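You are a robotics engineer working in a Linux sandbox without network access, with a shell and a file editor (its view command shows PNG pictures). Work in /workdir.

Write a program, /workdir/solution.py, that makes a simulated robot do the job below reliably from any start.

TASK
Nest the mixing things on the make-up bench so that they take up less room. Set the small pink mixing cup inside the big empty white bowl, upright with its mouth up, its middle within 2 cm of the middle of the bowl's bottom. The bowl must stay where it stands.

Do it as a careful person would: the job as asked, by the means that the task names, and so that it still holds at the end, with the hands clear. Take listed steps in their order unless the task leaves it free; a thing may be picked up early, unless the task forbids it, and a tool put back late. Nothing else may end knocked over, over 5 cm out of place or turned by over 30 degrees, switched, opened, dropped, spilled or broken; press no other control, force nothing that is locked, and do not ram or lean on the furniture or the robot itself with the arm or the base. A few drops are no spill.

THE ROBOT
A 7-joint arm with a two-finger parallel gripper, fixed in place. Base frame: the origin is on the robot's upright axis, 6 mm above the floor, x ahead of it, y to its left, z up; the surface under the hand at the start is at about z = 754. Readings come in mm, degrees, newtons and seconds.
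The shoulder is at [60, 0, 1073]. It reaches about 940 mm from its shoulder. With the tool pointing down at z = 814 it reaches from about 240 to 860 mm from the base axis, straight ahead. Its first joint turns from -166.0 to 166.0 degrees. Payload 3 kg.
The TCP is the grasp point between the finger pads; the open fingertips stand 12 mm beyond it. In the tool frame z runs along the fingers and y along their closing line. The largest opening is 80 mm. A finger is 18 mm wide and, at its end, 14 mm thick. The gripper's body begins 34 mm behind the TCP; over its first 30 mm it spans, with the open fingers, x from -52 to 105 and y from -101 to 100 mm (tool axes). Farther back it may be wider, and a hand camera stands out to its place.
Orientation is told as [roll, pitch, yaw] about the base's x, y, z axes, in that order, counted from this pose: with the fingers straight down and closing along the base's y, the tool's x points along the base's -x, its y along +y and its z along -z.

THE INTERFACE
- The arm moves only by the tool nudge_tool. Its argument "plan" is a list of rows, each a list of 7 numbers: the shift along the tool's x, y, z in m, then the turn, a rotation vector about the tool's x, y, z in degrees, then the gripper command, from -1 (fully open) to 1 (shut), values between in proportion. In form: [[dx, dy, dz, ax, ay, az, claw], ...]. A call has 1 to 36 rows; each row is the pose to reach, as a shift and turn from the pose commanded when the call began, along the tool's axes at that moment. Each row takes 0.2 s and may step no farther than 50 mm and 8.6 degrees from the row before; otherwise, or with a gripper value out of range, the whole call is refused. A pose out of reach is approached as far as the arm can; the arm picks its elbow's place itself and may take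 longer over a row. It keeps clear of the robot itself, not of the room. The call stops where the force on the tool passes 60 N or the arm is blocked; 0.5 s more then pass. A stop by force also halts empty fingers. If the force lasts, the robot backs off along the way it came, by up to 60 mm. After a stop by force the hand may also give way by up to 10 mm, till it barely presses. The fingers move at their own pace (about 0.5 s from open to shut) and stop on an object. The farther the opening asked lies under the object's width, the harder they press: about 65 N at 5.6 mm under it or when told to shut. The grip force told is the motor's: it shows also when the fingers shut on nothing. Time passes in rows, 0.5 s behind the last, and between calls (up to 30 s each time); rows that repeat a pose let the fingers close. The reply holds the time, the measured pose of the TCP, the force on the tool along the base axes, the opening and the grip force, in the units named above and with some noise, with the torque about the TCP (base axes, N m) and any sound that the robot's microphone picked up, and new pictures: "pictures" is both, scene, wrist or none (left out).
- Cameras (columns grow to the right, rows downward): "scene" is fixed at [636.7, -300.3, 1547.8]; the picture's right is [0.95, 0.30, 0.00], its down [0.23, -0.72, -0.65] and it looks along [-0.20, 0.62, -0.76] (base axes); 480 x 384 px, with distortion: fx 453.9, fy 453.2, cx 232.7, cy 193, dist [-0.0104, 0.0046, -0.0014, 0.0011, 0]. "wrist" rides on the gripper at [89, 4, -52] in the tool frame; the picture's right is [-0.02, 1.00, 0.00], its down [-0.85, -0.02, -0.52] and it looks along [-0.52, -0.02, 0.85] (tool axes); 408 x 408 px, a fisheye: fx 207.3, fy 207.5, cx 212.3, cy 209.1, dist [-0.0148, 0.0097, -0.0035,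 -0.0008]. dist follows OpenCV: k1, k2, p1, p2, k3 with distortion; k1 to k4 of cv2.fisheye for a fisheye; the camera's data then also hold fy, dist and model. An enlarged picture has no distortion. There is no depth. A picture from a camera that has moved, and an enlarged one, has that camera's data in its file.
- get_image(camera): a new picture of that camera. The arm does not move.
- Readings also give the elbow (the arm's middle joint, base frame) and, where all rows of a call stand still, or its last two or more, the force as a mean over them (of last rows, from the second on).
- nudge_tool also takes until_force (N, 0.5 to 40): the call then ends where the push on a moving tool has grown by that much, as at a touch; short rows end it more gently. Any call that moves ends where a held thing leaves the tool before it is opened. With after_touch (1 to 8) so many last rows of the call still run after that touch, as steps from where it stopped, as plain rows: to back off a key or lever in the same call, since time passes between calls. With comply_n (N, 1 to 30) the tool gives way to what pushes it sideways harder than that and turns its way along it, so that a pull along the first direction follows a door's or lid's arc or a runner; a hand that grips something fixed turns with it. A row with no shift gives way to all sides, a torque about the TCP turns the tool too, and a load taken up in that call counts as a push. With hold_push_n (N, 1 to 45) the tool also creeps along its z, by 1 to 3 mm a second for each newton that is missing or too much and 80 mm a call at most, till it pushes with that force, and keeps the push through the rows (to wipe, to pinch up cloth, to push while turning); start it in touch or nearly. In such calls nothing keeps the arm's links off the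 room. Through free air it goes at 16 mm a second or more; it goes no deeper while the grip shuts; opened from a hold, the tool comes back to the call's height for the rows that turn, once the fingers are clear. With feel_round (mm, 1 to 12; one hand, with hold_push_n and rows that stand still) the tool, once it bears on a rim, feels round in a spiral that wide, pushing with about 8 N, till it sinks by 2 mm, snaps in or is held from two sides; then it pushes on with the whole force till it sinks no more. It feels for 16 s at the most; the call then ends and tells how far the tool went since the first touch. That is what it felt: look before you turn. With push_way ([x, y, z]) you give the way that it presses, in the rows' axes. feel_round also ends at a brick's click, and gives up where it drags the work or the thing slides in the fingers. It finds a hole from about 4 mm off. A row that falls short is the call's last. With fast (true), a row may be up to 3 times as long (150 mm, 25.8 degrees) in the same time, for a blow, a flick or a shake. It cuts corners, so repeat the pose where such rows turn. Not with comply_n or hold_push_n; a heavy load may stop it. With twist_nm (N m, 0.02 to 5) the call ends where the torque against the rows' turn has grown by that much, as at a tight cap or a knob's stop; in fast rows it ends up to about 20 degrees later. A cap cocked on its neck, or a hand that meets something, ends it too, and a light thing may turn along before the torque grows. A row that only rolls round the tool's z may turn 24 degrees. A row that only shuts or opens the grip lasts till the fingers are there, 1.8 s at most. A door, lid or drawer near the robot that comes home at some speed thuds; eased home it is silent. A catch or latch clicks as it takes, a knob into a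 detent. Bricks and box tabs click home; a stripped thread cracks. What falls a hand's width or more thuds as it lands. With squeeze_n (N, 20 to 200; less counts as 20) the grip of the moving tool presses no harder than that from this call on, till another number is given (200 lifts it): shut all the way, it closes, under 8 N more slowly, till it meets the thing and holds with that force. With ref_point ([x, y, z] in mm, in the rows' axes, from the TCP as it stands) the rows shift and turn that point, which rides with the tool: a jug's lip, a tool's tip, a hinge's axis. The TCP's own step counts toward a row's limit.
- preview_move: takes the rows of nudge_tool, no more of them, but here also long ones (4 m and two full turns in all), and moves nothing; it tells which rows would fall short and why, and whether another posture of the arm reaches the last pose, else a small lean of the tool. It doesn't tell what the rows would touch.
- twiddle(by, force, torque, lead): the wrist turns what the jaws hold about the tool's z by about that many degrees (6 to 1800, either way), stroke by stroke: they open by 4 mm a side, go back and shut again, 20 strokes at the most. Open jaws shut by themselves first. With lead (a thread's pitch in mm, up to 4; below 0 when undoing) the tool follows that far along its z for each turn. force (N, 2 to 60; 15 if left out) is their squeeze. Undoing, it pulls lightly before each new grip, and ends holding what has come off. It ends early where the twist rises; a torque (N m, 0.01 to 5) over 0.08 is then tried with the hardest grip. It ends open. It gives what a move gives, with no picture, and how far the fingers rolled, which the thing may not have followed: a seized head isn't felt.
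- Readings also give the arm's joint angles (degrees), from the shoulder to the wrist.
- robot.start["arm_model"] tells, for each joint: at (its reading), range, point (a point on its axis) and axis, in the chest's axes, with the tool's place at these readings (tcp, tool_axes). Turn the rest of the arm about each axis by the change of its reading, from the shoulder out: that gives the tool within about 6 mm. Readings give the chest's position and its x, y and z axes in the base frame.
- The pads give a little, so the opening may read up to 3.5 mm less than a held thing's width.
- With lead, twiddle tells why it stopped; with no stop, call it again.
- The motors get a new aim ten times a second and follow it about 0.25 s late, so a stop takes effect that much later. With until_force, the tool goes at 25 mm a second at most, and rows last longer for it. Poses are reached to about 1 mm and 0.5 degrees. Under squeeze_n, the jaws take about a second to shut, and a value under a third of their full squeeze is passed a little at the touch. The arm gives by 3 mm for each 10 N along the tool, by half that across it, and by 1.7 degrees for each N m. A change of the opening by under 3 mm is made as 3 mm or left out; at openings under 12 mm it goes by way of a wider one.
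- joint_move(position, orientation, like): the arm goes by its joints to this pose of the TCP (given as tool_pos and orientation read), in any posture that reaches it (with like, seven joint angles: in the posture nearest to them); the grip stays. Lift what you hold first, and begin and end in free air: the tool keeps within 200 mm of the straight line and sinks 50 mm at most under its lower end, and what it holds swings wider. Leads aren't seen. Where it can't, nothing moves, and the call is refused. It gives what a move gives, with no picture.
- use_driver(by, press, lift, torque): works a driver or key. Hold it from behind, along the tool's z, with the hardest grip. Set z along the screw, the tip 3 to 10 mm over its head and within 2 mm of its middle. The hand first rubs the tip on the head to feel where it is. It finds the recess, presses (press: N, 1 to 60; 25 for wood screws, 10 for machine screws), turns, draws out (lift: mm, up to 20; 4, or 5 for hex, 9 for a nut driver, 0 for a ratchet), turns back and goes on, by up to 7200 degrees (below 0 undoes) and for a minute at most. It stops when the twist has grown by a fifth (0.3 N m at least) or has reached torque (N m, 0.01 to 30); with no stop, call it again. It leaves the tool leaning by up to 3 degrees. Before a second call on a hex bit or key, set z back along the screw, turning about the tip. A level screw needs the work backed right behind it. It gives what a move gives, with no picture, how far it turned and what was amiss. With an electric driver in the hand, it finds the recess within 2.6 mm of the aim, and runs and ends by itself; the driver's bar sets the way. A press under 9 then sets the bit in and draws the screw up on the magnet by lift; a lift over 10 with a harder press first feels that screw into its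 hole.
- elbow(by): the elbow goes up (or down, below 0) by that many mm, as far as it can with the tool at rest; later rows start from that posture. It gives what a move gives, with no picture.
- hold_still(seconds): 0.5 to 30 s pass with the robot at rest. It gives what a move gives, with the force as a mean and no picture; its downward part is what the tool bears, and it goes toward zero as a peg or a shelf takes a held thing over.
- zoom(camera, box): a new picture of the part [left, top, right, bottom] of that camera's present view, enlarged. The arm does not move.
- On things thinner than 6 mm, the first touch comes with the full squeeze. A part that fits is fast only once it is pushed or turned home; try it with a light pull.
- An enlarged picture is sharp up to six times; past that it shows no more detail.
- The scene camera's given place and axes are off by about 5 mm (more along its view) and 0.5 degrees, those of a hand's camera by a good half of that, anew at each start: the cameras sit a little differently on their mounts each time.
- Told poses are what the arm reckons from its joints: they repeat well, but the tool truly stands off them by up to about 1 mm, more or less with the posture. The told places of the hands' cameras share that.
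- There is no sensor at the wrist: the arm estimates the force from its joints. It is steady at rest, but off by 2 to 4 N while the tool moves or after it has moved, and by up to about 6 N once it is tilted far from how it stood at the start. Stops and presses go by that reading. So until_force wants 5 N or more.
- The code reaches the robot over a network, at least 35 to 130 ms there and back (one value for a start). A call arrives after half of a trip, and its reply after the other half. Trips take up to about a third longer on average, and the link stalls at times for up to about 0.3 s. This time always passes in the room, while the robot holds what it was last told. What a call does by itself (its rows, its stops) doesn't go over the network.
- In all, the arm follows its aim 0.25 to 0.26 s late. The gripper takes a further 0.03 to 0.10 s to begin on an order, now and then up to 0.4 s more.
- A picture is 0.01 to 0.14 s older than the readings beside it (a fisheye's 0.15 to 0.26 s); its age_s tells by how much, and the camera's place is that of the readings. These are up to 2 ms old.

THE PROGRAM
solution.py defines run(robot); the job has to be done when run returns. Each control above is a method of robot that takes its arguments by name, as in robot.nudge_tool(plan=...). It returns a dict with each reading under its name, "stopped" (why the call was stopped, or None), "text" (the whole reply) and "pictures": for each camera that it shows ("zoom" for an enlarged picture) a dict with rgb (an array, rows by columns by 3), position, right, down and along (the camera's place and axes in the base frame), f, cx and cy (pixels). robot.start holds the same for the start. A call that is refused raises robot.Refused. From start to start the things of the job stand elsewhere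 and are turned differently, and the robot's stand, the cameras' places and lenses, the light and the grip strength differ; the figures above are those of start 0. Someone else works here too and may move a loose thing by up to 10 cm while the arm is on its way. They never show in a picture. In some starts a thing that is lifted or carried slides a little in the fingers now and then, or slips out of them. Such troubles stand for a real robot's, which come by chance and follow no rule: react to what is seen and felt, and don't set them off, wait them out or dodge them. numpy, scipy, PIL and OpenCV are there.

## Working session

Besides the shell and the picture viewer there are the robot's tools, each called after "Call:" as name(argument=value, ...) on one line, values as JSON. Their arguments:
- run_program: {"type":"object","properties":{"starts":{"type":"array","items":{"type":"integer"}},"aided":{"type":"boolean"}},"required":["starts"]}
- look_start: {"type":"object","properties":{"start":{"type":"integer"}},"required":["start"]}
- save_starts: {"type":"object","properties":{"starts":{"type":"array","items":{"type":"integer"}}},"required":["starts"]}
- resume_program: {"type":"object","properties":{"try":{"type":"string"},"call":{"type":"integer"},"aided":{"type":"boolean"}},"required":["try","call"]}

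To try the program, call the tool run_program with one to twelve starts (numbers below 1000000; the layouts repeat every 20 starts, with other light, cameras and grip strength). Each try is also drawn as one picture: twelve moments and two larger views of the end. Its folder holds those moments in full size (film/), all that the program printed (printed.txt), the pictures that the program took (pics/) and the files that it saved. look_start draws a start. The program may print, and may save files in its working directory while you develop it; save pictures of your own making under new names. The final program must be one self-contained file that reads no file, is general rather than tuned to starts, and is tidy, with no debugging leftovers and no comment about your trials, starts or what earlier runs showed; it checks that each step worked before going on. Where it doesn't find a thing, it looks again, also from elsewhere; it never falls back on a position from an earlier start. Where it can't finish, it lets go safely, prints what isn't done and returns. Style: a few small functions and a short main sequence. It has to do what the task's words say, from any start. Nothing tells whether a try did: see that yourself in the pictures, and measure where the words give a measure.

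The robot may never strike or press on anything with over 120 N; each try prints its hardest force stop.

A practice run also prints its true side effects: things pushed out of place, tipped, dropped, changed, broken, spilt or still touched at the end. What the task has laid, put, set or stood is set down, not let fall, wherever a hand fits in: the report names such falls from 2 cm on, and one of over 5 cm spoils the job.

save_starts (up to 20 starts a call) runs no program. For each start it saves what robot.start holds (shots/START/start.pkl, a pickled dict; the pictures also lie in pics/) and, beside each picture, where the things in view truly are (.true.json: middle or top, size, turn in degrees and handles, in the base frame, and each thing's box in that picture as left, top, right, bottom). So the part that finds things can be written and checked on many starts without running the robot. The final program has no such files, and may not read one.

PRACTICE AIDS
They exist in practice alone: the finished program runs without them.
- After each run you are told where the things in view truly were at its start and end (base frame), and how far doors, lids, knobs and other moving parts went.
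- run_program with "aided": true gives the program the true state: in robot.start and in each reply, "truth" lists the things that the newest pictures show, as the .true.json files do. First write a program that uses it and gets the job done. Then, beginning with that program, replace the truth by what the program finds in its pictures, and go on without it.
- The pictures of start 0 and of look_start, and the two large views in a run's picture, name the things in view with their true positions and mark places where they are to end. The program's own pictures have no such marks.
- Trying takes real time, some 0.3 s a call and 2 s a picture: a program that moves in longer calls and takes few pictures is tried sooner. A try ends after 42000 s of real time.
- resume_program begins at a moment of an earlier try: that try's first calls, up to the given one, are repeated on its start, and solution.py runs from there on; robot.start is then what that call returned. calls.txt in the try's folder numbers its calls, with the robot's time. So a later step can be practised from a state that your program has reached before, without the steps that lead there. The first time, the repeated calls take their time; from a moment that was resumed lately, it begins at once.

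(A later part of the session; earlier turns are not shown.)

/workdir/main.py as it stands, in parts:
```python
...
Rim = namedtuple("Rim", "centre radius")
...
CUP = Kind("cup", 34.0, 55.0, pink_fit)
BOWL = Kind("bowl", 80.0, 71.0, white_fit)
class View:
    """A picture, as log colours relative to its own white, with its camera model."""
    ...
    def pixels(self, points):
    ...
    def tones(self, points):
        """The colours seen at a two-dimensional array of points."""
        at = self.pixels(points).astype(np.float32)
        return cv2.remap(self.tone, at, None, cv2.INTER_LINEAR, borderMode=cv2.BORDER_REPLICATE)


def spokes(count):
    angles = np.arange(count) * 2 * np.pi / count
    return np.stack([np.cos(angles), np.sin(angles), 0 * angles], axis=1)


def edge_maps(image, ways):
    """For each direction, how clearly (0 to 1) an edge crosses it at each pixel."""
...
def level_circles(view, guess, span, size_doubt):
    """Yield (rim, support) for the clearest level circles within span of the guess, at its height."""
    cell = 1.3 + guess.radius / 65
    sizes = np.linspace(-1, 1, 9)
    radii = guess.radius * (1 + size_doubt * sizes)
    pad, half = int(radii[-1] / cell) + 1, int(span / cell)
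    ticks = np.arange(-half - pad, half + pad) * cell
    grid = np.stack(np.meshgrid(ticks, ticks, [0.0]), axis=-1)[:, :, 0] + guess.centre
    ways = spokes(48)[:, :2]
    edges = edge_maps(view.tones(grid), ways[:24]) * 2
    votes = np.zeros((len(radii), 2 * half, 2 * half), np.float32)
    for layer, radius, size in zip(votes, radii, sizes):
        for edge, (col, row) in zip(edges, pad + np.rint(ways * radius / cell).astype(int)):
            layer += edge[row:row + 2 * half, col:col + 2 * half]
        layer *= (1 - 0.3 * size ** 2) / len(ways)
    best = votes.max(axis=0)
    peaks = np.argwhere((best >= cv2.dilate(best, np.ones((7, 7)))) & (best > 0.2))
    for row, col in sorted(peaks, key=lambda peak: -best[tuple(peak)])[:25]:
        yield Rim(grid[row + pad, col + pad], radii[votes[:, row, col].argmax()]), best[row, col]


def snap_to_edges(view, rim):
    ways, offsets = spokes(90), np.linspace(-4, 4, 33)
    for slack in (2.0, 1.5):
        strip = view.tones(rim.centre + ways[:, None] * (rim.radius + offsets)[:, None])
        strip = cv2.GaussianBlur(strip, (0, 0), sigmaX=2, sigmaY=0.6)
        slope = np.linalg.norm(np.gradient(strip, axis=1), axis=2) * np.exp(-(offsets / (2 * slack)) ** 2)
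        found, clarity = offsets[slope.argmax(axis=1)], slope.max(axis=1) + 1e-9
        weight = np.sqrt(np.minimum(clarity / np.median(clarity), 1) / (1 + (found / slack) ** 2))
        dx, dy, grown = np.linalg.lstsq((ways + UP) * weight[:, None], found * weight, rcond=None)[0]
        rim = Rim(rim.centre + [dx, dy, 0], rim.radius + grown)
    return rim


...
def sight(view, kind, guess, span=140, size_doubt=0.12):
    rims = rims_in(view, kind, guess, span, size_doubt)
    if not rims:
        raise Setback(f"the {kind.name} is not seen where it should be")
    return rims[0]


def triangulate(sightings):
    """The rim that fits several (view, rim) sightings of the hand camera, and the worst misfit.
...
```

Call:
run_program(starts=[3,25,28,27,42,41], aided=true)

```text
start 3: the program ran to its end; ended at 41 s after 19 calls; force stops 0; side effects: none; picture: runs/006_start3/film.png
truly, at the start (base frame, mm): mask mixing cup middle [569.0, 512.0, 790.0], turned -41.0 degrees; rinse bowl top [299.0, 440.0, 767.0], turned 33.0 degrees
truly, at the end (base frame, mm): mask mixing cup middle [298.0, 439.0, 795.0], turned -22.0 degrees; rinse bowl top [299.0, 439.0, 767.0], turned 33.0 degrees; rinsing bowl middle [299.0, 439.0, 798.0], turned 33.0 degrees; palette lid middle [100.0, 577.0, 775.0], turned to -0.0 degrees (shut 0.0, open 115.0); eyeshadow palette middle [100.0, 578.0, 767.0], turned 0.0 degrees; silver ring middle [336.0, 676.0, 770.0], turned -47.0 degrees; ring dish middle [325.0, 688.0, 770.0], turned -47.0 degrees; kabuki brush middle [200.0, 703.0, 802.0], turned -90.0 degrees; gold ring middle [314.0, 699.0, 770.0], turned -47.0 degrees; tool pot middle [-4.0, 585.0, 812.0], turned -22.0 degrees; face cloth middle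 [472.0, 705.0, 763.0], its own corners [[402.0, 624.0, 763.0], [549.0, 636.0, 764.0], [541.0, 783.0, 763.0], [393.0, 771.0, 764.0]], 100% lying open; nail polish cap middle [-87.0, 524.0, 799.0], turned 51.0 degrees; nail polish bottle middle [-87.0, 524.0, 784.0], turned 51.0 degrees; left bench drawer middle [-63.0, 451.0, 656.0], slid to 44.2 (shut 0.0, open 280.0)
truly, parts that move: palette lid turns from 0 (shut) to 115 (open) degrees: -0 at the start, -0 to -0 on the way, -0 at the end; left bench drawer slides from 0 (shut) to 280 (open) mm: 44.2 at the start, 44.2 to 44.2 on the way, 44.2 at the end; face brush head turns from 0 (shut) to 360 (open) degrees: 0 at the start, 0 to 0 on the way, 0 at the end; jewellery bath button slides from 0 (shut) to 2 (open) mm: -0 at the start, -0 to -0 on the way, -0 at the end; mask pump slides from 0 (shut) to 11 (open) mm: -0 at the start, -0 to -0 on the way, -0 at the end; face brush button slides from 0 (shut) to 2 (open) mm: -0 at the start, -0 to -0 on the way, -0 at the end
Done: the cup stands in the bowl, 1 mm from its middle.

start 25: the program ran to its end; ended at 53 s after 23 calls; force stops 0; side effects: none; picture: runs/006_start25/film.png
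truly, at the start (base frame, mm): mask mixing cup middle [578.0, 518.0, 786.0], turned -104.0 degrees; rinse bowl top [42.0, 627.0, 763.0], turned -1.0 degrees; rinsing bowl middle [42.0, 627.0, 794.0], turned -1.0 degrees; palette lid middle [96.0, 797.0, 771.0], turned to -0.0 degrees (shut 0.0, open 115.0); eyeshadow palette middle [96.0, 797.0, 763.0], turned -9.0 degrees; kabuki brush middle [238.0, 799.0, 798.0], turned -112.0 degrees; middle bench drawer middle [167.0, 574.0, 652.0], slid to 40.6 (shut 0.0, open 280.0)
truly, at the end (base frame, mm): mask mixing cup middle [43.0, 627.0, 791.0], turned -62.0 degrees; rinse bowl top [42.0, 627.0, 763.0], turned -1.0 degrees; rinsing bowl middle [42.0, 627.0, 794.0], turned -1.0 degrees; palette lid middle [96.0, 797.0, 771.0], turned to -0.0 degrees (shut 0.0, open 115.0); eyeshadow palette middle [96.0, 797.0, 763.0], turned -9.0 degrees; kabuki brush middle [238.0, 799.0, 798.0], turned -112.0 degrees; tool pot middle [51.0, 926.0, 808.0], turned -16.0 degrees; silver ring middle [357.0, 750.0, 766.0], turned -88.0 degrees; nail polish cap middle [-20.0, 955.0, 798.0], turned 28.0 degrees; nail polish cap middle [-116.0, 931.0, 798.0], turned -25.0 degrees; ring dish middle [357.0, 766.0, 766.0], turned -88.0 degrees; gold ring middle [356.0, 782.0, 766.0], turned -88.0 degrees; nail polish bottle middle [-20.0, 955.0, 781.0], turned 28.0 degrees; nail polish bottle middle [-116.0, 931.0, 781.0], turned -25.0 degrees; left bench drawer middle [-135.0, 824.0, 652.0], slid to 53.7 (shut 0.0, open 280.0); face cloth middle [420.0, 606.0, 759.0], its own corners [[312.0, 603.0, 759.0], [420.0, 503.0, 760.0], [523.0, 607.0, 759.0], [415.0, 708.0, 760.0]], 100% lying open
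truly, parts that move: palette lid turns from 0 (shut) to 115 (open) degrees: -0 at the start, -0 to -0 on the way, -0 at the end; middle bench drawer slides from 0 (shut) to 280 (open) mm: 40.6 at the start, 40.6 to 40.6 on the way, 40.6 at the end; left bench drawer slides from 0 (shut) to 280 (open) mm: 53.7 at the start, 53.7 to 53.7 on the way, 53.7 at the end; mask pump slides from 0 (shut) to 11 (open) mm: -0 at the start, -0 to -0 on the way, -0 at the end; glass cleaner trigger turns from 0 (shut) to 22 (open) degrees: -0 at the start, -0 to -0 on the way, -0 at the end; face brush head turns from 0 (shut) to 360 (open) degrees: 0 at the start, 0 to 0 on the way, 0 at the end; soap pump slides from 0 (shut) to 11 (open) mm: -0 at the start, -0 to -0 on the way, -0 at the end; jewellery bath button slides from 0 (shut) to 2 (open) mm: -0 at the start, -0 to -0 on the way, -0 at the end
Done: the cup stands in the bowl, 1 mm from its middle.

start 28: the program ran to its end; ended at 41 s after 19 calls; force stops 0; side effects: none; picture: runs/006_start28/film.png
truly, at the start (base frame, mm): mask mixing cup middle [723.0, 611.0, 784.0], turned -162.0 degrees; rinse bowl top [300.0, 381.0, 761.0], turned -59.0 degrees
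truly, at the end (base frame, mm): mask mixing cup middle [303.0, 385.0, 789.0], turned -151.0 degrees; rinse bowl top [300.0, 381.0, 761.0], turned -59.0 degrees; rinsing bowl middle [300.0, 381.0, 791.0], turned -59.0 degrees; palette lid middle [189.0, 536.0, 769.0], turned to -0.0 degrees (shut 0.0, open 115.0); eyeshadow palette middle [189.0, 537.0, 761.0], turned -11.0 degrees; kabuki brush middle [262.0, 664.0, 796.0], turned -70.0 degrees; tool pot middle [10.0, 525.0, 806.0], turned -35.0 degrees; silver ring middle [396.0, 664.0, 764.0], turned -56.0 degrees; face cloth middle [527.0, 589.0, 757.0], its own corners [[446.0, 518.0, 757.0], [593.0, 509.0, 757.0], [605.0, 656.0, 757.0], [457.0, 664.0, 758.0]], 100% lying open; ring dish middle [387.0, 678.0, 764.0], turned -56.0 degrees; gold ring middle [378.0, 691.0, 764.0], turned -56.0 degrees; nail polish bottle middle [-54.0, 536.0, 777.0], turned 0.0 degrees; nail polish cap middle [-100.0, 539.0, 793.0], turned -14.0 degrees; jewellery bath button middle [479.0, 728.0, 794.0], slid to -0.0 (shut 0.0, open 2.0)
truly, parts that move: palette lid turns from 0 (shut) to 115 (open) degrees: -0 at the start, -0 to -0 on the way, -0 at the end; face brush head turns from 0 (shut) to 360 (open) degrees: 0 at the start, 0 to 0 on the way, 0 at the end; mask pump slides from 0 (shut) to 11 (open) mm: -0 at the start, -0 to -0 on the way, -0 at the end; face brush button slides from 0 (shut) to 2 (open) mm: -0 at the start, -0 to -0 on the way, -0 at the end; soap pump slides from 0 (shut) to 11 (open) mm: -0 at the start, -0 to -0 on the way, -0 at the end; jewellery bath button slides from 0 (shut) to 2 (open) mm: -0 at the start, -0 to -0 on the way, -0 at the end; glass cleaner trigger turns from 0 (shut) to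 22 (open) degrees: -0 at the start, -0 to -0 on the way, -0 at the end; jewellery bath lid turns from 0 (shut) to 100 (open) degrees: -0 at the start, -0 to -0 on the way, -0 at the end
Done: the cup stands in the bowl, 7 mm from its middle.

start 27: the program crashed; ended at 42 s after 18 calls; force stops 0; side effects: none; picture: runs/006_start27/film.png
truly, at the start (base frame, mm): mask mixing cup middle [743.0, 394.0, 792.0], turned 166.0 degrees; rinse bowl top [575.0, 413.0, 769.0], turned 12.0 degrees; rinsing bowl middle [575.0, 413.0, 799.0], turned 12.0 degrees; middle bench drawer middle [384.0, 491.0, 657.0], slid to 0.0 (shut 0.0, open 280.0)
truly, at the end (base frame, mm): mask mixing cup middle [840.0, 375.0, 792.0], turned 166.0 degrees; rinse bowl top [575.0, 413.0, 769.0], turned 12.0 degrees; mask spatula middle [702.0, 545.0, 767.0], turned -44.0 degrees; rinsing bowl middle [575.0, 413.0, 799.0], turned 12.0 degrees; right bench drawer middle [776.0, 469.0, 657.0], slid to 0.0 (shut 0.0, open 280.0); colour swatch tile middle [808.0, 604.0, 768.0], turned -7.0 degrees; wiping sponge middle [980.0, 580.0, 779.0]; steel mixing plate middle [857.0, 704.0, 767.0], turned -38.0 degrees; face cloth middle [560.0, 632.0, 765.0], its own corners [[478.0, 563.0, 765.0], [624.0, 551.0, 765.0], [641.0, 697.0, 765.0], [493.0, 709.0, 766.0]], 100% lying open; clay mask bottle middle [714.0, 745.0, 828.0], turned -55.0 degrees; glass cleaner spray middle [978.0, 737.0, 870.0], turned 7.0 degrees
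truly, parts that move: middle bench drawer slides from 0 (shut) to 280 (open) mm: 0 at the start, 0 to 0 on the way, 0 at the end; mask pump slides from 0 (shut) to 11 (open) mm: -0 at the start, -0 to -0 on the way, -0 at the end; face brush head turns from 0 (shut) to 360 (open) degrees: 0 at the start, 0 to 0 on the way, 0 at the end; face brush button slides from 0 (shut) to 2 (open) mm: -0 at the start, -0 to -0 on the way, -0 at the end; soap pump slides from 0 (shut) to 11 (open) mm: -0 at the start, -0 to -0 on the way, -0 at the end; glass cleaner trigger turns from 0 (shut) to 22 (open) degrees: -0 at the start, -0 to -0 on the way, -0 at the end; right bench drawer slides from 0 (shut) to 280 (open) mm: 0 at the start, 0 to 0 on the way, 0 at the end
Looking further: the cup could not be measured.
Traceback (most recent call last):
  File "solution.py", line 420, in run
    try: _run(p)
         ~~~~^^^
  File "solution.py", line 389, in run
    cup = find(arm, CUP)
  File "solution.py", line 313, in find
    for view in overviews(arm):
                ~~~~~~~~~^^^^^
  File "solution.py", line 308, in overviews
    yield from (View(arm.reply["pictures"][camera]) for camera in ("wrist", "scene"))
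  File "solution.py", line 308, in <genexpr>
    yield from (View(arm.reply["pictures"][camera]) for camera in ("wrist", "scene"))
                     ~~~~~~~~~~~~~~~~~~~~~^^^^^^^^
KeyError: 'scene'

start 42: the program ran to its end; ended at 39 s after 19 calls; force stops 0; side effects: none; picture: runs/006_start42/film.png
truly, at the start (base frame, mm): mask mixing cup middle [597.0, 358.0, 780.0], turned 91.0 degrees; rinse bowl top [329.0, 322.0, 757.0], turned -22.0 degrees; rinsing bowl middle [329.0, 322.0, 787.0], turned -22.0 degrees
truly, at the end (base frame, mm): mask mixing cup middle [332.0, 327.0, 785.0], turned 102.0 degrees; rinse bowl top [329.0, 322.0, 757.0], turned -22.0 degrees; rinsing bowl middle [329.0, 322.0, 787.0], turned -22.0 degrees; kabuki brush middle [299.0, 561.0, 792.0], turned -41.0 degrees; palette lid middle [174.0, 505.0, 765.0], turned to -0.0 degrees (shut 0.0, open 115.0); middle bench drawer middle [347.0, 385.0, 645.0], slid to 29.8 (shut 0.0, open 280.0); eyeshadow palette middle [173.0, 505.0, 757.0], turned 62.0 degrees; tool pot middle [46.0, 522.0, 802.0], turned 2.0 degrees; silver ring middle [367.0, 630.0, 760.0], turned -129.0 degrees; face cloth middle [529.0, 551.0, 753.0], its own corners [[445.0, 484.0, 753.0], [591.0, 468.0, 753.0], [611.0, 614.0, 753.0], [464.0, 630.0, 754.0]], 100% lying open; ring dish middle [377.0, 643.0, 760.0], turned -129.0 degrees; nail polish cap middle [-20.0, 493.0, 792.0], turned -53.0 degrees; gold ring middle [387.0, 655.0, 760.0], turned -129.0 degrees; nail polish bottle middle [-20.0, 493.0, 775.0], turned -53.0 degrees
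truly, parts that move: palette lid turns from 0 (shut) to 115 (open) degrees: -0 at the start, -0 to -0 on the way, -0 at the end; middle bench drawer slides from 0 (shut) to 280 (open) mm: 29.8 at the start, 29.8 to 29.8 on the way, 29.8 at the end; face brush head turns from 0 (shut) to 360 (open) degrees: 0 at the start, 0 to 0 on the way, 0 at the end; right bench drawer slides from 0 (shut) to 280 (open) mm: 31.5 at the start, 31.5 to 31.5 on the way, 31.5 at the end; jewellery bath button slides from 0 (shut) to 2 (open) mm: -0 at the start, -0 to -0 on the way, -0 at the end; mask pump slides from 0 (shut) to 11 (open) mm: -0 at the start, -0 to -0 on the way, -0 at the end; face brush button slides from 0 (shut) to 2 (open) mm: -0 at the start, -0 to -0 on the way, -0 at the end
Done: the cup stands in the bowl, 9 mm from its middle.

start 41: the program ran to its end; ended at 38 s after 19 calls; force stops 0; side effects: none; picture: runs/006_start41/film.png
truly, at the start (base frame, mm): mask mixing cup middle [778.0, 384.0, 795.0], turned -95.0 degrees; rinse bowl top [392.0, 420.0, 772.0], turned -83.0 degrees; rinsing bowl middle [392.0, 420.0, 802.0], turned -83.0 degrees
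truly, at the end (base frame, mm): mask mixing cup middle [394.0, 419.0, 800.0], turned -71.0 degrees; rinse bowl top [392.0, 420.0, 772.0], turned -83.0 degrees; rinsing bowl middle [392.0, 420.0, 802.0], turned -83.0 degrees; middle bench drawer middle [350.0, 499.0, 660.0], slid to 0.0 (shut 0.0, open 280.0); silver ring middle [369.0, 682.0, 775.0], turned -86.0 degrees; face cloth middle [508.0, 660.0, 768.0], its own corners [[434.0, 582.0, 768.0], [582.0, 587.0, 768.0], [580.0, 735.0, 768.0], [432.0, 729.0, 769.0]], 100% lying open; ring dish middle [368.0, 698.0, 775.0], turned -86.0 degrees; gold ring middle [367.0, 714.0, 775.0], turned -86.0 degrees; kabuki brush middle [201.0, 718.0, 807.0], turned -43.0 degrees; palette lid middle [92.0, 634.0, 780.0], turned to -0.0 degrees (shut 0.0, open 115.0); eyeshadow palette middle [92.0, 634.0, 772.0], turned -36.0 degrees; mask spatula middle [672.0, 633.0, 770.0], turned 4.0 degrees; jewellery bath button middle [448.0, 795.0, 805.0], slid to -0.0 (shut 0.0, open 2.0); tool pot middle [-1.0, 585.0, 817.0], turned -9.0 degrees
truly, parts that move: middle bench drawer slides from 0 (shut) to 280 (open) mm: 0 at the start, 0 to 0 on the way, 0 at the end; palette lid turns from 0 (shut) to 115 (open) degrees: -0 at the start, -0 to -0 on the way, -0 at the end; jewellery bath button slides from 0 (shut) to 2 (open) mm: -0 at the start, -0 to -0 on the way, -0 at the end; right bench drawer slides from 0 (shut) to 280 (open) mm: 51.7 at the start, 51.7 to 51.7 on the way, 51.7 at the end; mask pump slides from 0 (shut) to 11 (open) mm: -0 at the start, -0 to -0 on the way, -0 at the end; face brush head turns from 0 (shut) to 360 (open) degrees: 0 at the start, 0 to 0 on the way, 0 at the end; face brush button slides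 from 0 (shut) to 2 (open) mm: -0 at the start, -0 to -0 on the way, -0 at the end
Done: the cup stands in the bowl, 4 mm from its middle.
```

```bash
cd /workdir; cat > rep.py <<'E'
import pickle,sys,glob,numpy as np
from scipy.spatial.transform import Rotation as Rot
np.set_printoptions(precision=1,suppress=True,linewidth=200)
verbose='-v' in sys.argv
for f in sorted(glob.glob(f'runs/{sys.argv[1]}*/log2.pkl')):
    L,N=pickle.load(open(f,'rb')); print(f); T={}; line=[]; prev=None
    for i,(n,k,r) in enumerate(L):
        fresh=False
        for t in r.get('truth') or []:
            T[t['name']]=t; fresh|=t['name']=='mask mixing cup' and bool(r.get('pictures'))
        c=T.get('mask mixing cup')
        if verbose and 'tool_pos' in r: print(i,n,r['time'],r['tool_pos'],r['orientation'],r['width'],(r['stopped'] or '')[:70],fresh and (c['centre'],c['tilt']))
        if fresh and 'tool_pos' in r and r['width']<10:
            R=Rot.from_euler('xyz',r['orientation'],degrees=True).as_matrix()@np.diag([-1,1,-1])
            line.append(f"hand{np.round(R.T@(np.array(c['centre'])-r['tool_pos'])).astype(int)} t{c['tilt']}")
        for j,cen,rad,mis in N:
            if j==i+1:
                t=T.get('mask mixing cup' if rad<50 else 'rinsing bowl')
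                line.append(f"tri r{rad} e{np.array(cen)-[*t['centre'][:2],t['foot_top_z'][1]]} m{mis}")
    b=T['rinsing bowl']; print('  ',' | '.join(line),'| END',np.array(c['centre'])-b['centre'],c['tilt'])
E
python3 rep.py 006
```

```text
runs/006_start25/log2.pkl
   tri r78.9 e[ 1.4 -0.2  4.7] m0.3 | tri r24.5 e[42.4 -9.6 43.7] m14.0 | tri r33.1 e[ 1.3 -0.6 -4.3] m2.0 | hand[  0 -28  21] t1 | END [ 1.  0. -3.] 0
runs/006_start27/log2.pkl
   tri r80.7 e[-0.7 -0.8 -2.3] m0.4 | tri r16.7 e[-93.7   1.3  63.9] m23.4 | tri r27.4 e[-2.8 -1.9 -6.3] m0.9 | tri r27.2 e[-2.2 -2.  -9.7] m0.8 | END [265. -38.  -7.] 0
runs/006_start28/log2.pkl
   tri r79.8 e[ 1.3 -1.8 -1.2] m1.3 | tri r31.5 e[ 1.3 -2.3  4.7] m1.6 | hand[ -2 -29  33] t2 | END [ 3.  4. -2.] 0
runs/006_start3/log2.pkl
   tri r80.3 e[-0.9 -1.6 -1.8] m0.9 | tri r33.3 e[-0.8  1.7 -2.9] m0.3 | hand[ -1 -28  22] t1 | END [-1.  0. -3.] 0
runs/006_start41/log2.pkl
   tri r81.1 e[ 1.2 -0.7 -5.7] m0.6 | tri r33.3 e[ 0.1  0.1 -2.6] m0.5 | hand[  0 -28  22] t0 | END [ 2. -1. -2.] 0
runs/006_start42/log2.pkl
   tri r80.3 e[-0.1  1.1 -4.5] m0.2 | tri r30.6 e[-0.4 -3.5  5.4] m2.0 | hand[  0 -29  31] t1 | END [ 3.  5. -2.] 0
```

```bash
cd /workdir; cat > t3.py <<'E'
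import pickle,glob,numpy as np,cv2
from main import *
ims=[]
for f in ['runs/006_start27','runs/006_start28','runs/006_start42']:
    L,N=pickle.load(open(f+'/log2.pkl','rb'))
    for n,k,r in L[6:16]:
        if 'wrist' not in (r.get('pictures') or {}) or r['width']<20: continue
        t=[t for t in r['truth'] if t['name']=='mask mixing cup']
        if not t: continue
        t=t[0]; tc=np.array([*t['centre'][:2],t['foot_top_z'][1]]); v=View(r['pictures']['wrist'])
        rim=sight(v,CUP,Rim(tc,34.))
        c=v.pixels(tc); h=np.ptp(v.pixels(tc+spokes(20)*35),axis=0).max()*0.9; s=130/h
        M=np.array([[s,0,130-s*c[0]],[0,s,130-s*c[1]]])
        im=cv2.warpAffine(r['pictures']['wrist']['rgb'][:,:,::-1].copy(),M,(260,260),flags=cv2.INTER_CUBIC)
        for p in v.pixels(rim.centre+spokes(24)*rim.radius): cv2.circle(im,tuple(np.rint(M@[*p,1]).astype(int)),1,(0,255,0),-1)
        cv2.putText(im,'%.1f'%rim.radius,(3,15),0,.5,(0,255,255)); ims.append(im)
while len(ims)%6: ims.append(ims[0]*0)
cv2.imwrite('m.png',np.vstack([np.hstack(ims[i:i+6]) for i in range(0,len(ims),6)]))
E
python3 t3.py
```

```text
(no output)
```

View /workdir/m.png

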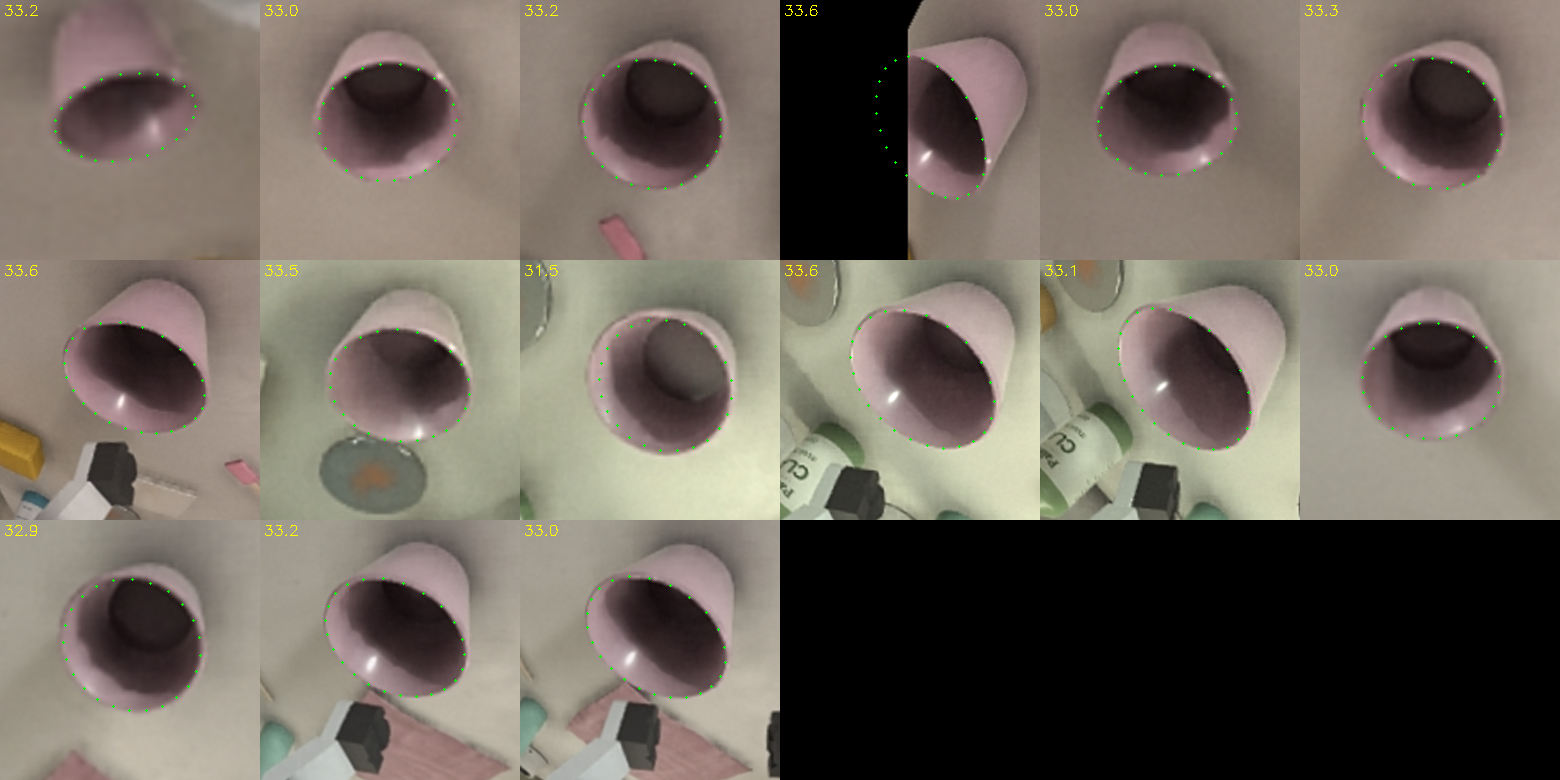

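```bash
cd /workdir; python3 - <<'E'
s=open('main.py').read()
s=s.replace('''def spokes(count):''','''GAIN=2.0; THICK=3.0
def vivid(tones):
    """Tones in which a change of hue counts for more than a change of shade."""
    return tones + GAIN * (tones - tones.mean(axis=2, keepdims=True))


def spokes(count):''')
s=s.replace("edge_maps(view.tones(grid), ways[:24])","edge_maps(vivid(view.tones(grid)), ways[:24])")
s=s.replace('''    for slack in (2.0, 1.5):
        strip = view.tones(rim.centre + ways[:, None] * (rim.radius + offsets)[:, None])
        strip = cv2.GaussianBlur(strip, (0, 0), sigmaX=2, sigmaY=0.6)
''','''    sight_line = view.eye - rim.centre
    inset = THICK * (ways @ sight_line > 0.25 * sight_line[2])
    for slack in (3.0, 2.0, 1.5):
        strip = view.tones(rim.centre + ways[:, None] * (rim.radius - inset[:, None] + offsets)[..., None])
        strip = cv2.GaussianBlur(vivid(strip), (0, 0), sigmaX=2, sigmaY=0.6)
''')
open('main.py','w').write(s)
E
cat > t4.py <<'E'
import pickle,glob,numpy as np,cv2,main
from main import *
np.set_printoptions(precision=1,suppress=True,linewidth=200)
D={'cup':[],'bowl':[]}
for f in sorted(glob.glob('runs/*/log*.pkl')):
    L=pickle.load(open(f,'rb')); L=[x[-1] for x in (L[0] if 'log2' in f else L)]
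    for r in L:
        if 'wrist' not in (r.get('pictures') or {}) or not r.get('truth'): continue
        for k,n in ((CUP,'mask mixing cup'),(BOWL,'rinsing bowl')):
            t=[t for t in r['truth'] if t['name']==n]
            if not t or (k is CUP and r['width']<20): continue
            t=t[0]; tc=np.array([*t['centre'][:2],t['foot_top_z'][1]]); v=View(r['pictures']['wrist'])
            d=v.eye-tc
            if d[2]>85 and np.hypot(*d[:2])<min(200,1.5*d[2]) and np.linalg.norm(v.pixels(tc)-v.middle)<130: D[k.name].append((f,v,tc))
if __name__=='__main__':
  for g,th,r0 in ((0,0,33.5),(1,0,34),(2,0,34),(3,0,34),(0,3,34),(1,3,34),(2,3,34),(3,3,34)):
    main.GAIN=g; main.THICK=th
    for k in (CUP,BOWL):
        E={};miss=0
        for f,v,tc in D[k.name]:
            try: r=sight(v,k,Rim(tc+[20,-10,0],r0 if k is CUP else 80.))
            except Setback: miss+=1; continue
            E.setdefault(f,[]).append([np.linalg.norm((r.centre-tc)[:2]),r.radius])
        A=np.vstack(list(E.values())); w=np.concatenate([np.array(e)[:,1]-np.median(np.array(e)[:,1]) for e in E.values()])
        print(g,th,k.name,len(A),'miss',miss,'xy',np.percentile(A[:,0],[50,90,100]),'r',np.percentile(A[:,1],[0,5,50,95,100]),'within-run sd %.2f'%w.std())
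E
python3 t4.py
```

```text
0 0 cup 73 miss 0 xy [2.9 5.2 8.4] r [29.4 32.2 33.4 35.1 35.6] within-run sd 0.92
0 0 bowl 65 miss 0 xy [  3.3   6.3 144. ] r [77.2 77.7 80.  81.5 83.6] within-run sd 0.80
1 0 cup 73 miss 0 xy [2.8 4.4 8.5] r [31.1 32.6 33.6 35.2 35.8] within-run sd 0.70
1 0 bowl 65 miss 0 xy [  3.4   6.2 144. ] r [77.2 78.  80.  81.4 83.6] within-run sd 0.78
2 0 cup 73 miss 0 xy [2.8 4.4 8.7] r [32.1 32.7 33.7 35.2 35.8] within-run sd 0.58
2 0 bowl 65 miss 0 xy [  3.3   6.1 144. ] r [77.3 78.  80.  81.6 83.5] within-run sd 0.73
3 0 cup 73 miss 0 xy [2.9 4.4 8.7] r [32.1 32.8 33.7 35.2 35.8] within-run sd 0.56
3 0 bowl 65 miss 0 xy [  3.3   5.9 143.9] r [77.3 78.1 80.  81.6 83.5] within-run sd 0.69
0 3 cup 73 miss 0 xy [ 3.4  6.2 10. ] r [31.5 33.6 34.5 35.8 36.2] within-run sd 0.72
0 3 bowl 65 miss 0 xy [  3.4   6.8 142.5] r [76.8 77.6 80.5 81.8 84.2] within-run sd 1.11
1 3 cup 73 miss 0 xy [3.5 6.1 9.9] r [31.5 33.7 34.6 35.8 36.2] within-run sd 0.64
1 3 bowl 65 miss 0 xy [  3.6   7.3 142.5] r [77.  77.7 80.6 81.9 84.2] within-run sd 1.09
2 3 cup 73 miss 0 xy [ 3.5  6.  10. ] r [33.  33.8 34.6 35.9 36.2] within-run sd 0.45
2 3 bowl 65 miss 0 xy [  4.    7.2 142.5] r [77.1 77.8 80.7 82.2 84.1] within-run sd 0.91
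3 3 cup 73 miss 0 xy [ 3.4  6.  10. ] r [33.1 33.8 34.7 35.9 36.2] within-run sd 0.44
3 3 bowl 65 miss 0 xy [  4.1   7.2 142.5] r [77.2 78.4 80.8 82.3 84.2] within-run sd 0.86
```

```bash
cd /workdir; cat > t5.py <<'E'
from t4 import *
main.GAIN=3; main.THICK=0
ims=[]
for f,v,tc in D['bowl']:
    r=sight(v,BOWL,Rim(tc+[20,-10,0],80.))
    if np.linalg.norm((r.centre-tc)[:2])>10 or r.radius<78.3:
        print(f,r,tc,[(c.centre.round(),round(c.radius),round(float(s),2)) for c,s in level_circles(v,Rim(tc,80.),160,.12)][:3])
        im=np.clip(np.exp(v.tone)*200,0,255).astype(np.uint8)[:,:,::-1].copy()
        for p in v.pixels(r.centre+spokes(30)*r.radius): cv2.circle(im,tuple(np.rint(p).astype(int)),1,(0,0,255),-1)
        ims.append(im)
cv2.imwrite('m.png',np.hstack(ims[:4]))
for th in (0,1.5,3):
  main.THICK=th
  for k in (CUP,BOWL):
    out=[];rad=[]
    for f in sorted({d[0] for d in D[k.name]}):
        V=[d for d in D[k.name] if d[0]==f]
        for g,v,tc in V:
            r=sight(v,k,Rim(tc,k.radius),60); n=(v.eye-tc)[:2]; rad.append((r.centre-tc)[:2]@n/np.linalg.norm(n))
        V=[d for d in V if np.linalg.norm(d[2]-V[-2][2])<3][:3]
        if len(V)<3: continue
        r,m=triangulate([(v,sight(v,k,Rim(tc,k.radius),60)) for g,v,tc in V]); out.append([*(r.centre-V[0][2]),r.radius,m])
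    out=np.array(out); print(th,k.name,len(out),'mean',out.mean(0),'sd',out.std(0),'z',out[:,2],'toward cam %.1f'%np.mean(rad))
E
python3 t5.py
```

```text
runs/004_start7/log.pkl Rim(centre=array([574.7, 412. , 835. ]), radius=np.float64(77.31481955059623)) [575. 414. 835.] [(array([572., 414., 835.]), 78, 0.61), (array([524., 571., 835.]), 80, 0.41), (array([570., 381., 835.]), 78, 0.27)]
runs/004_start7/log.pkl Rim(centre=array([575.9, 412.8, 835. ]), radius=np.float64(77.67744242681408)) [575. 414. 835.] [(array([575., 414., 835.]), 78, 0.83), (array([567., 389., 835.]), 80, 0.38), (array([598., 386., 835.]), 80, 0.28)]
runs/006_start41/log2.pkl Rim(centre=array([324.2, 547. , 838. ]), radius=np.float64(83.47825163739648)) [392. 420. 838.] [(array([326., 544., 838.]), 82, 0.57), (array([395., 412., 838.]), 78, 0.44), (array([357., 569., 838.]), 82, 0.31)]
runs/006_start41/log2.pkl Rim(centre=array([394.9, 415.8, 838. ]), radius=np.float64(77.80845680036708)) [392. 420. 838.] [(array([395., 417., 838.]), 78, 0.81), (array([519., 412., 838.]), 85, 0.25), (array([260., 493., 838.]), 78, 0.25)]
runs/006_start42/log2.pkl Rim(centre=array([332.3, 319.6, 823. ]), radius=np.float64(78.08820850155753)) [329. 322. 823.] [(array([283., 438., 823.]), 78, 0.53), (array([332., 322., 823.]), 78, 0.51), (array([463., 403., 823.]), 78, 0.28)]
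0 cup 11 mean [ 0.7 -0.1 -2.  33.9  0.6] sd [1.1 1.  1.6 0.3 0.3] z [-4.6 -0.7 -1.2 -3.6 -2.   1.7 -1.5 -1.6 -2.3 -2.2 -3.7] toward cam 0.8
0 bowl 17 mean [ 0.2 -0.8 -1.1 80.7  0.6] sd [0.6 0.5 3.1 0.9 0.3] z [ 2.4 -8.4  0.3  1.6 -0.7 -0.1 -0.8 -0.  -2.1 -0.6 -2.   6.  -2.5 -1.4 -1.3 -6.4 -3.4] toward cam 2.3
1.5 cup 11 mean [ 0.6 -0.3 -2.1 34.5  0.6] sd [1.2 1.  1.6 0.2 0.2] z [-5.  -0.8 -1.5 -3.7 -1.9  1.5 -1.7 -1.7 -2.4 -2.4 -3.9] toward cam 1.7
1.5 bowl 17 mean [ 0.3 -1.2 -1.2 81.1  0.8] sd [0.6 0.6 2.9 0.9 0.4] z [ 2.2 -8.5  1.   1.9 -1.8 -1.5 -1.1 -0.1 -2.9  0.3 -2.6  5.3 -1.5 -1.3 -0.9 -3.8 -4.5] toward cam 2.9
3 cup 11 mean [ 0.6 -0.4 -2.4 35.1  0.6] sd [1.2 0.9 1.7 0.2 0.2] z [-5.5 -1.  -1.7 -3.9 -2.1  1.4 -1.8 -2.  -2.6 -2.7 -4.2] toward cam 2.6
3 bowl 17 mean [ 0.1 -1.1 -2.  81.7  1. ] sd [1.  0.7 2.8 1.  0.3] z [ 0.1 -9.7 -0.2 -1.2 -2.5 -2.4 -2.8  0.3 -3.4  1.7 -3.3  2.  -1.6 -1.6 -0.1 -4.2 -5.7] toward cam 3.2
```

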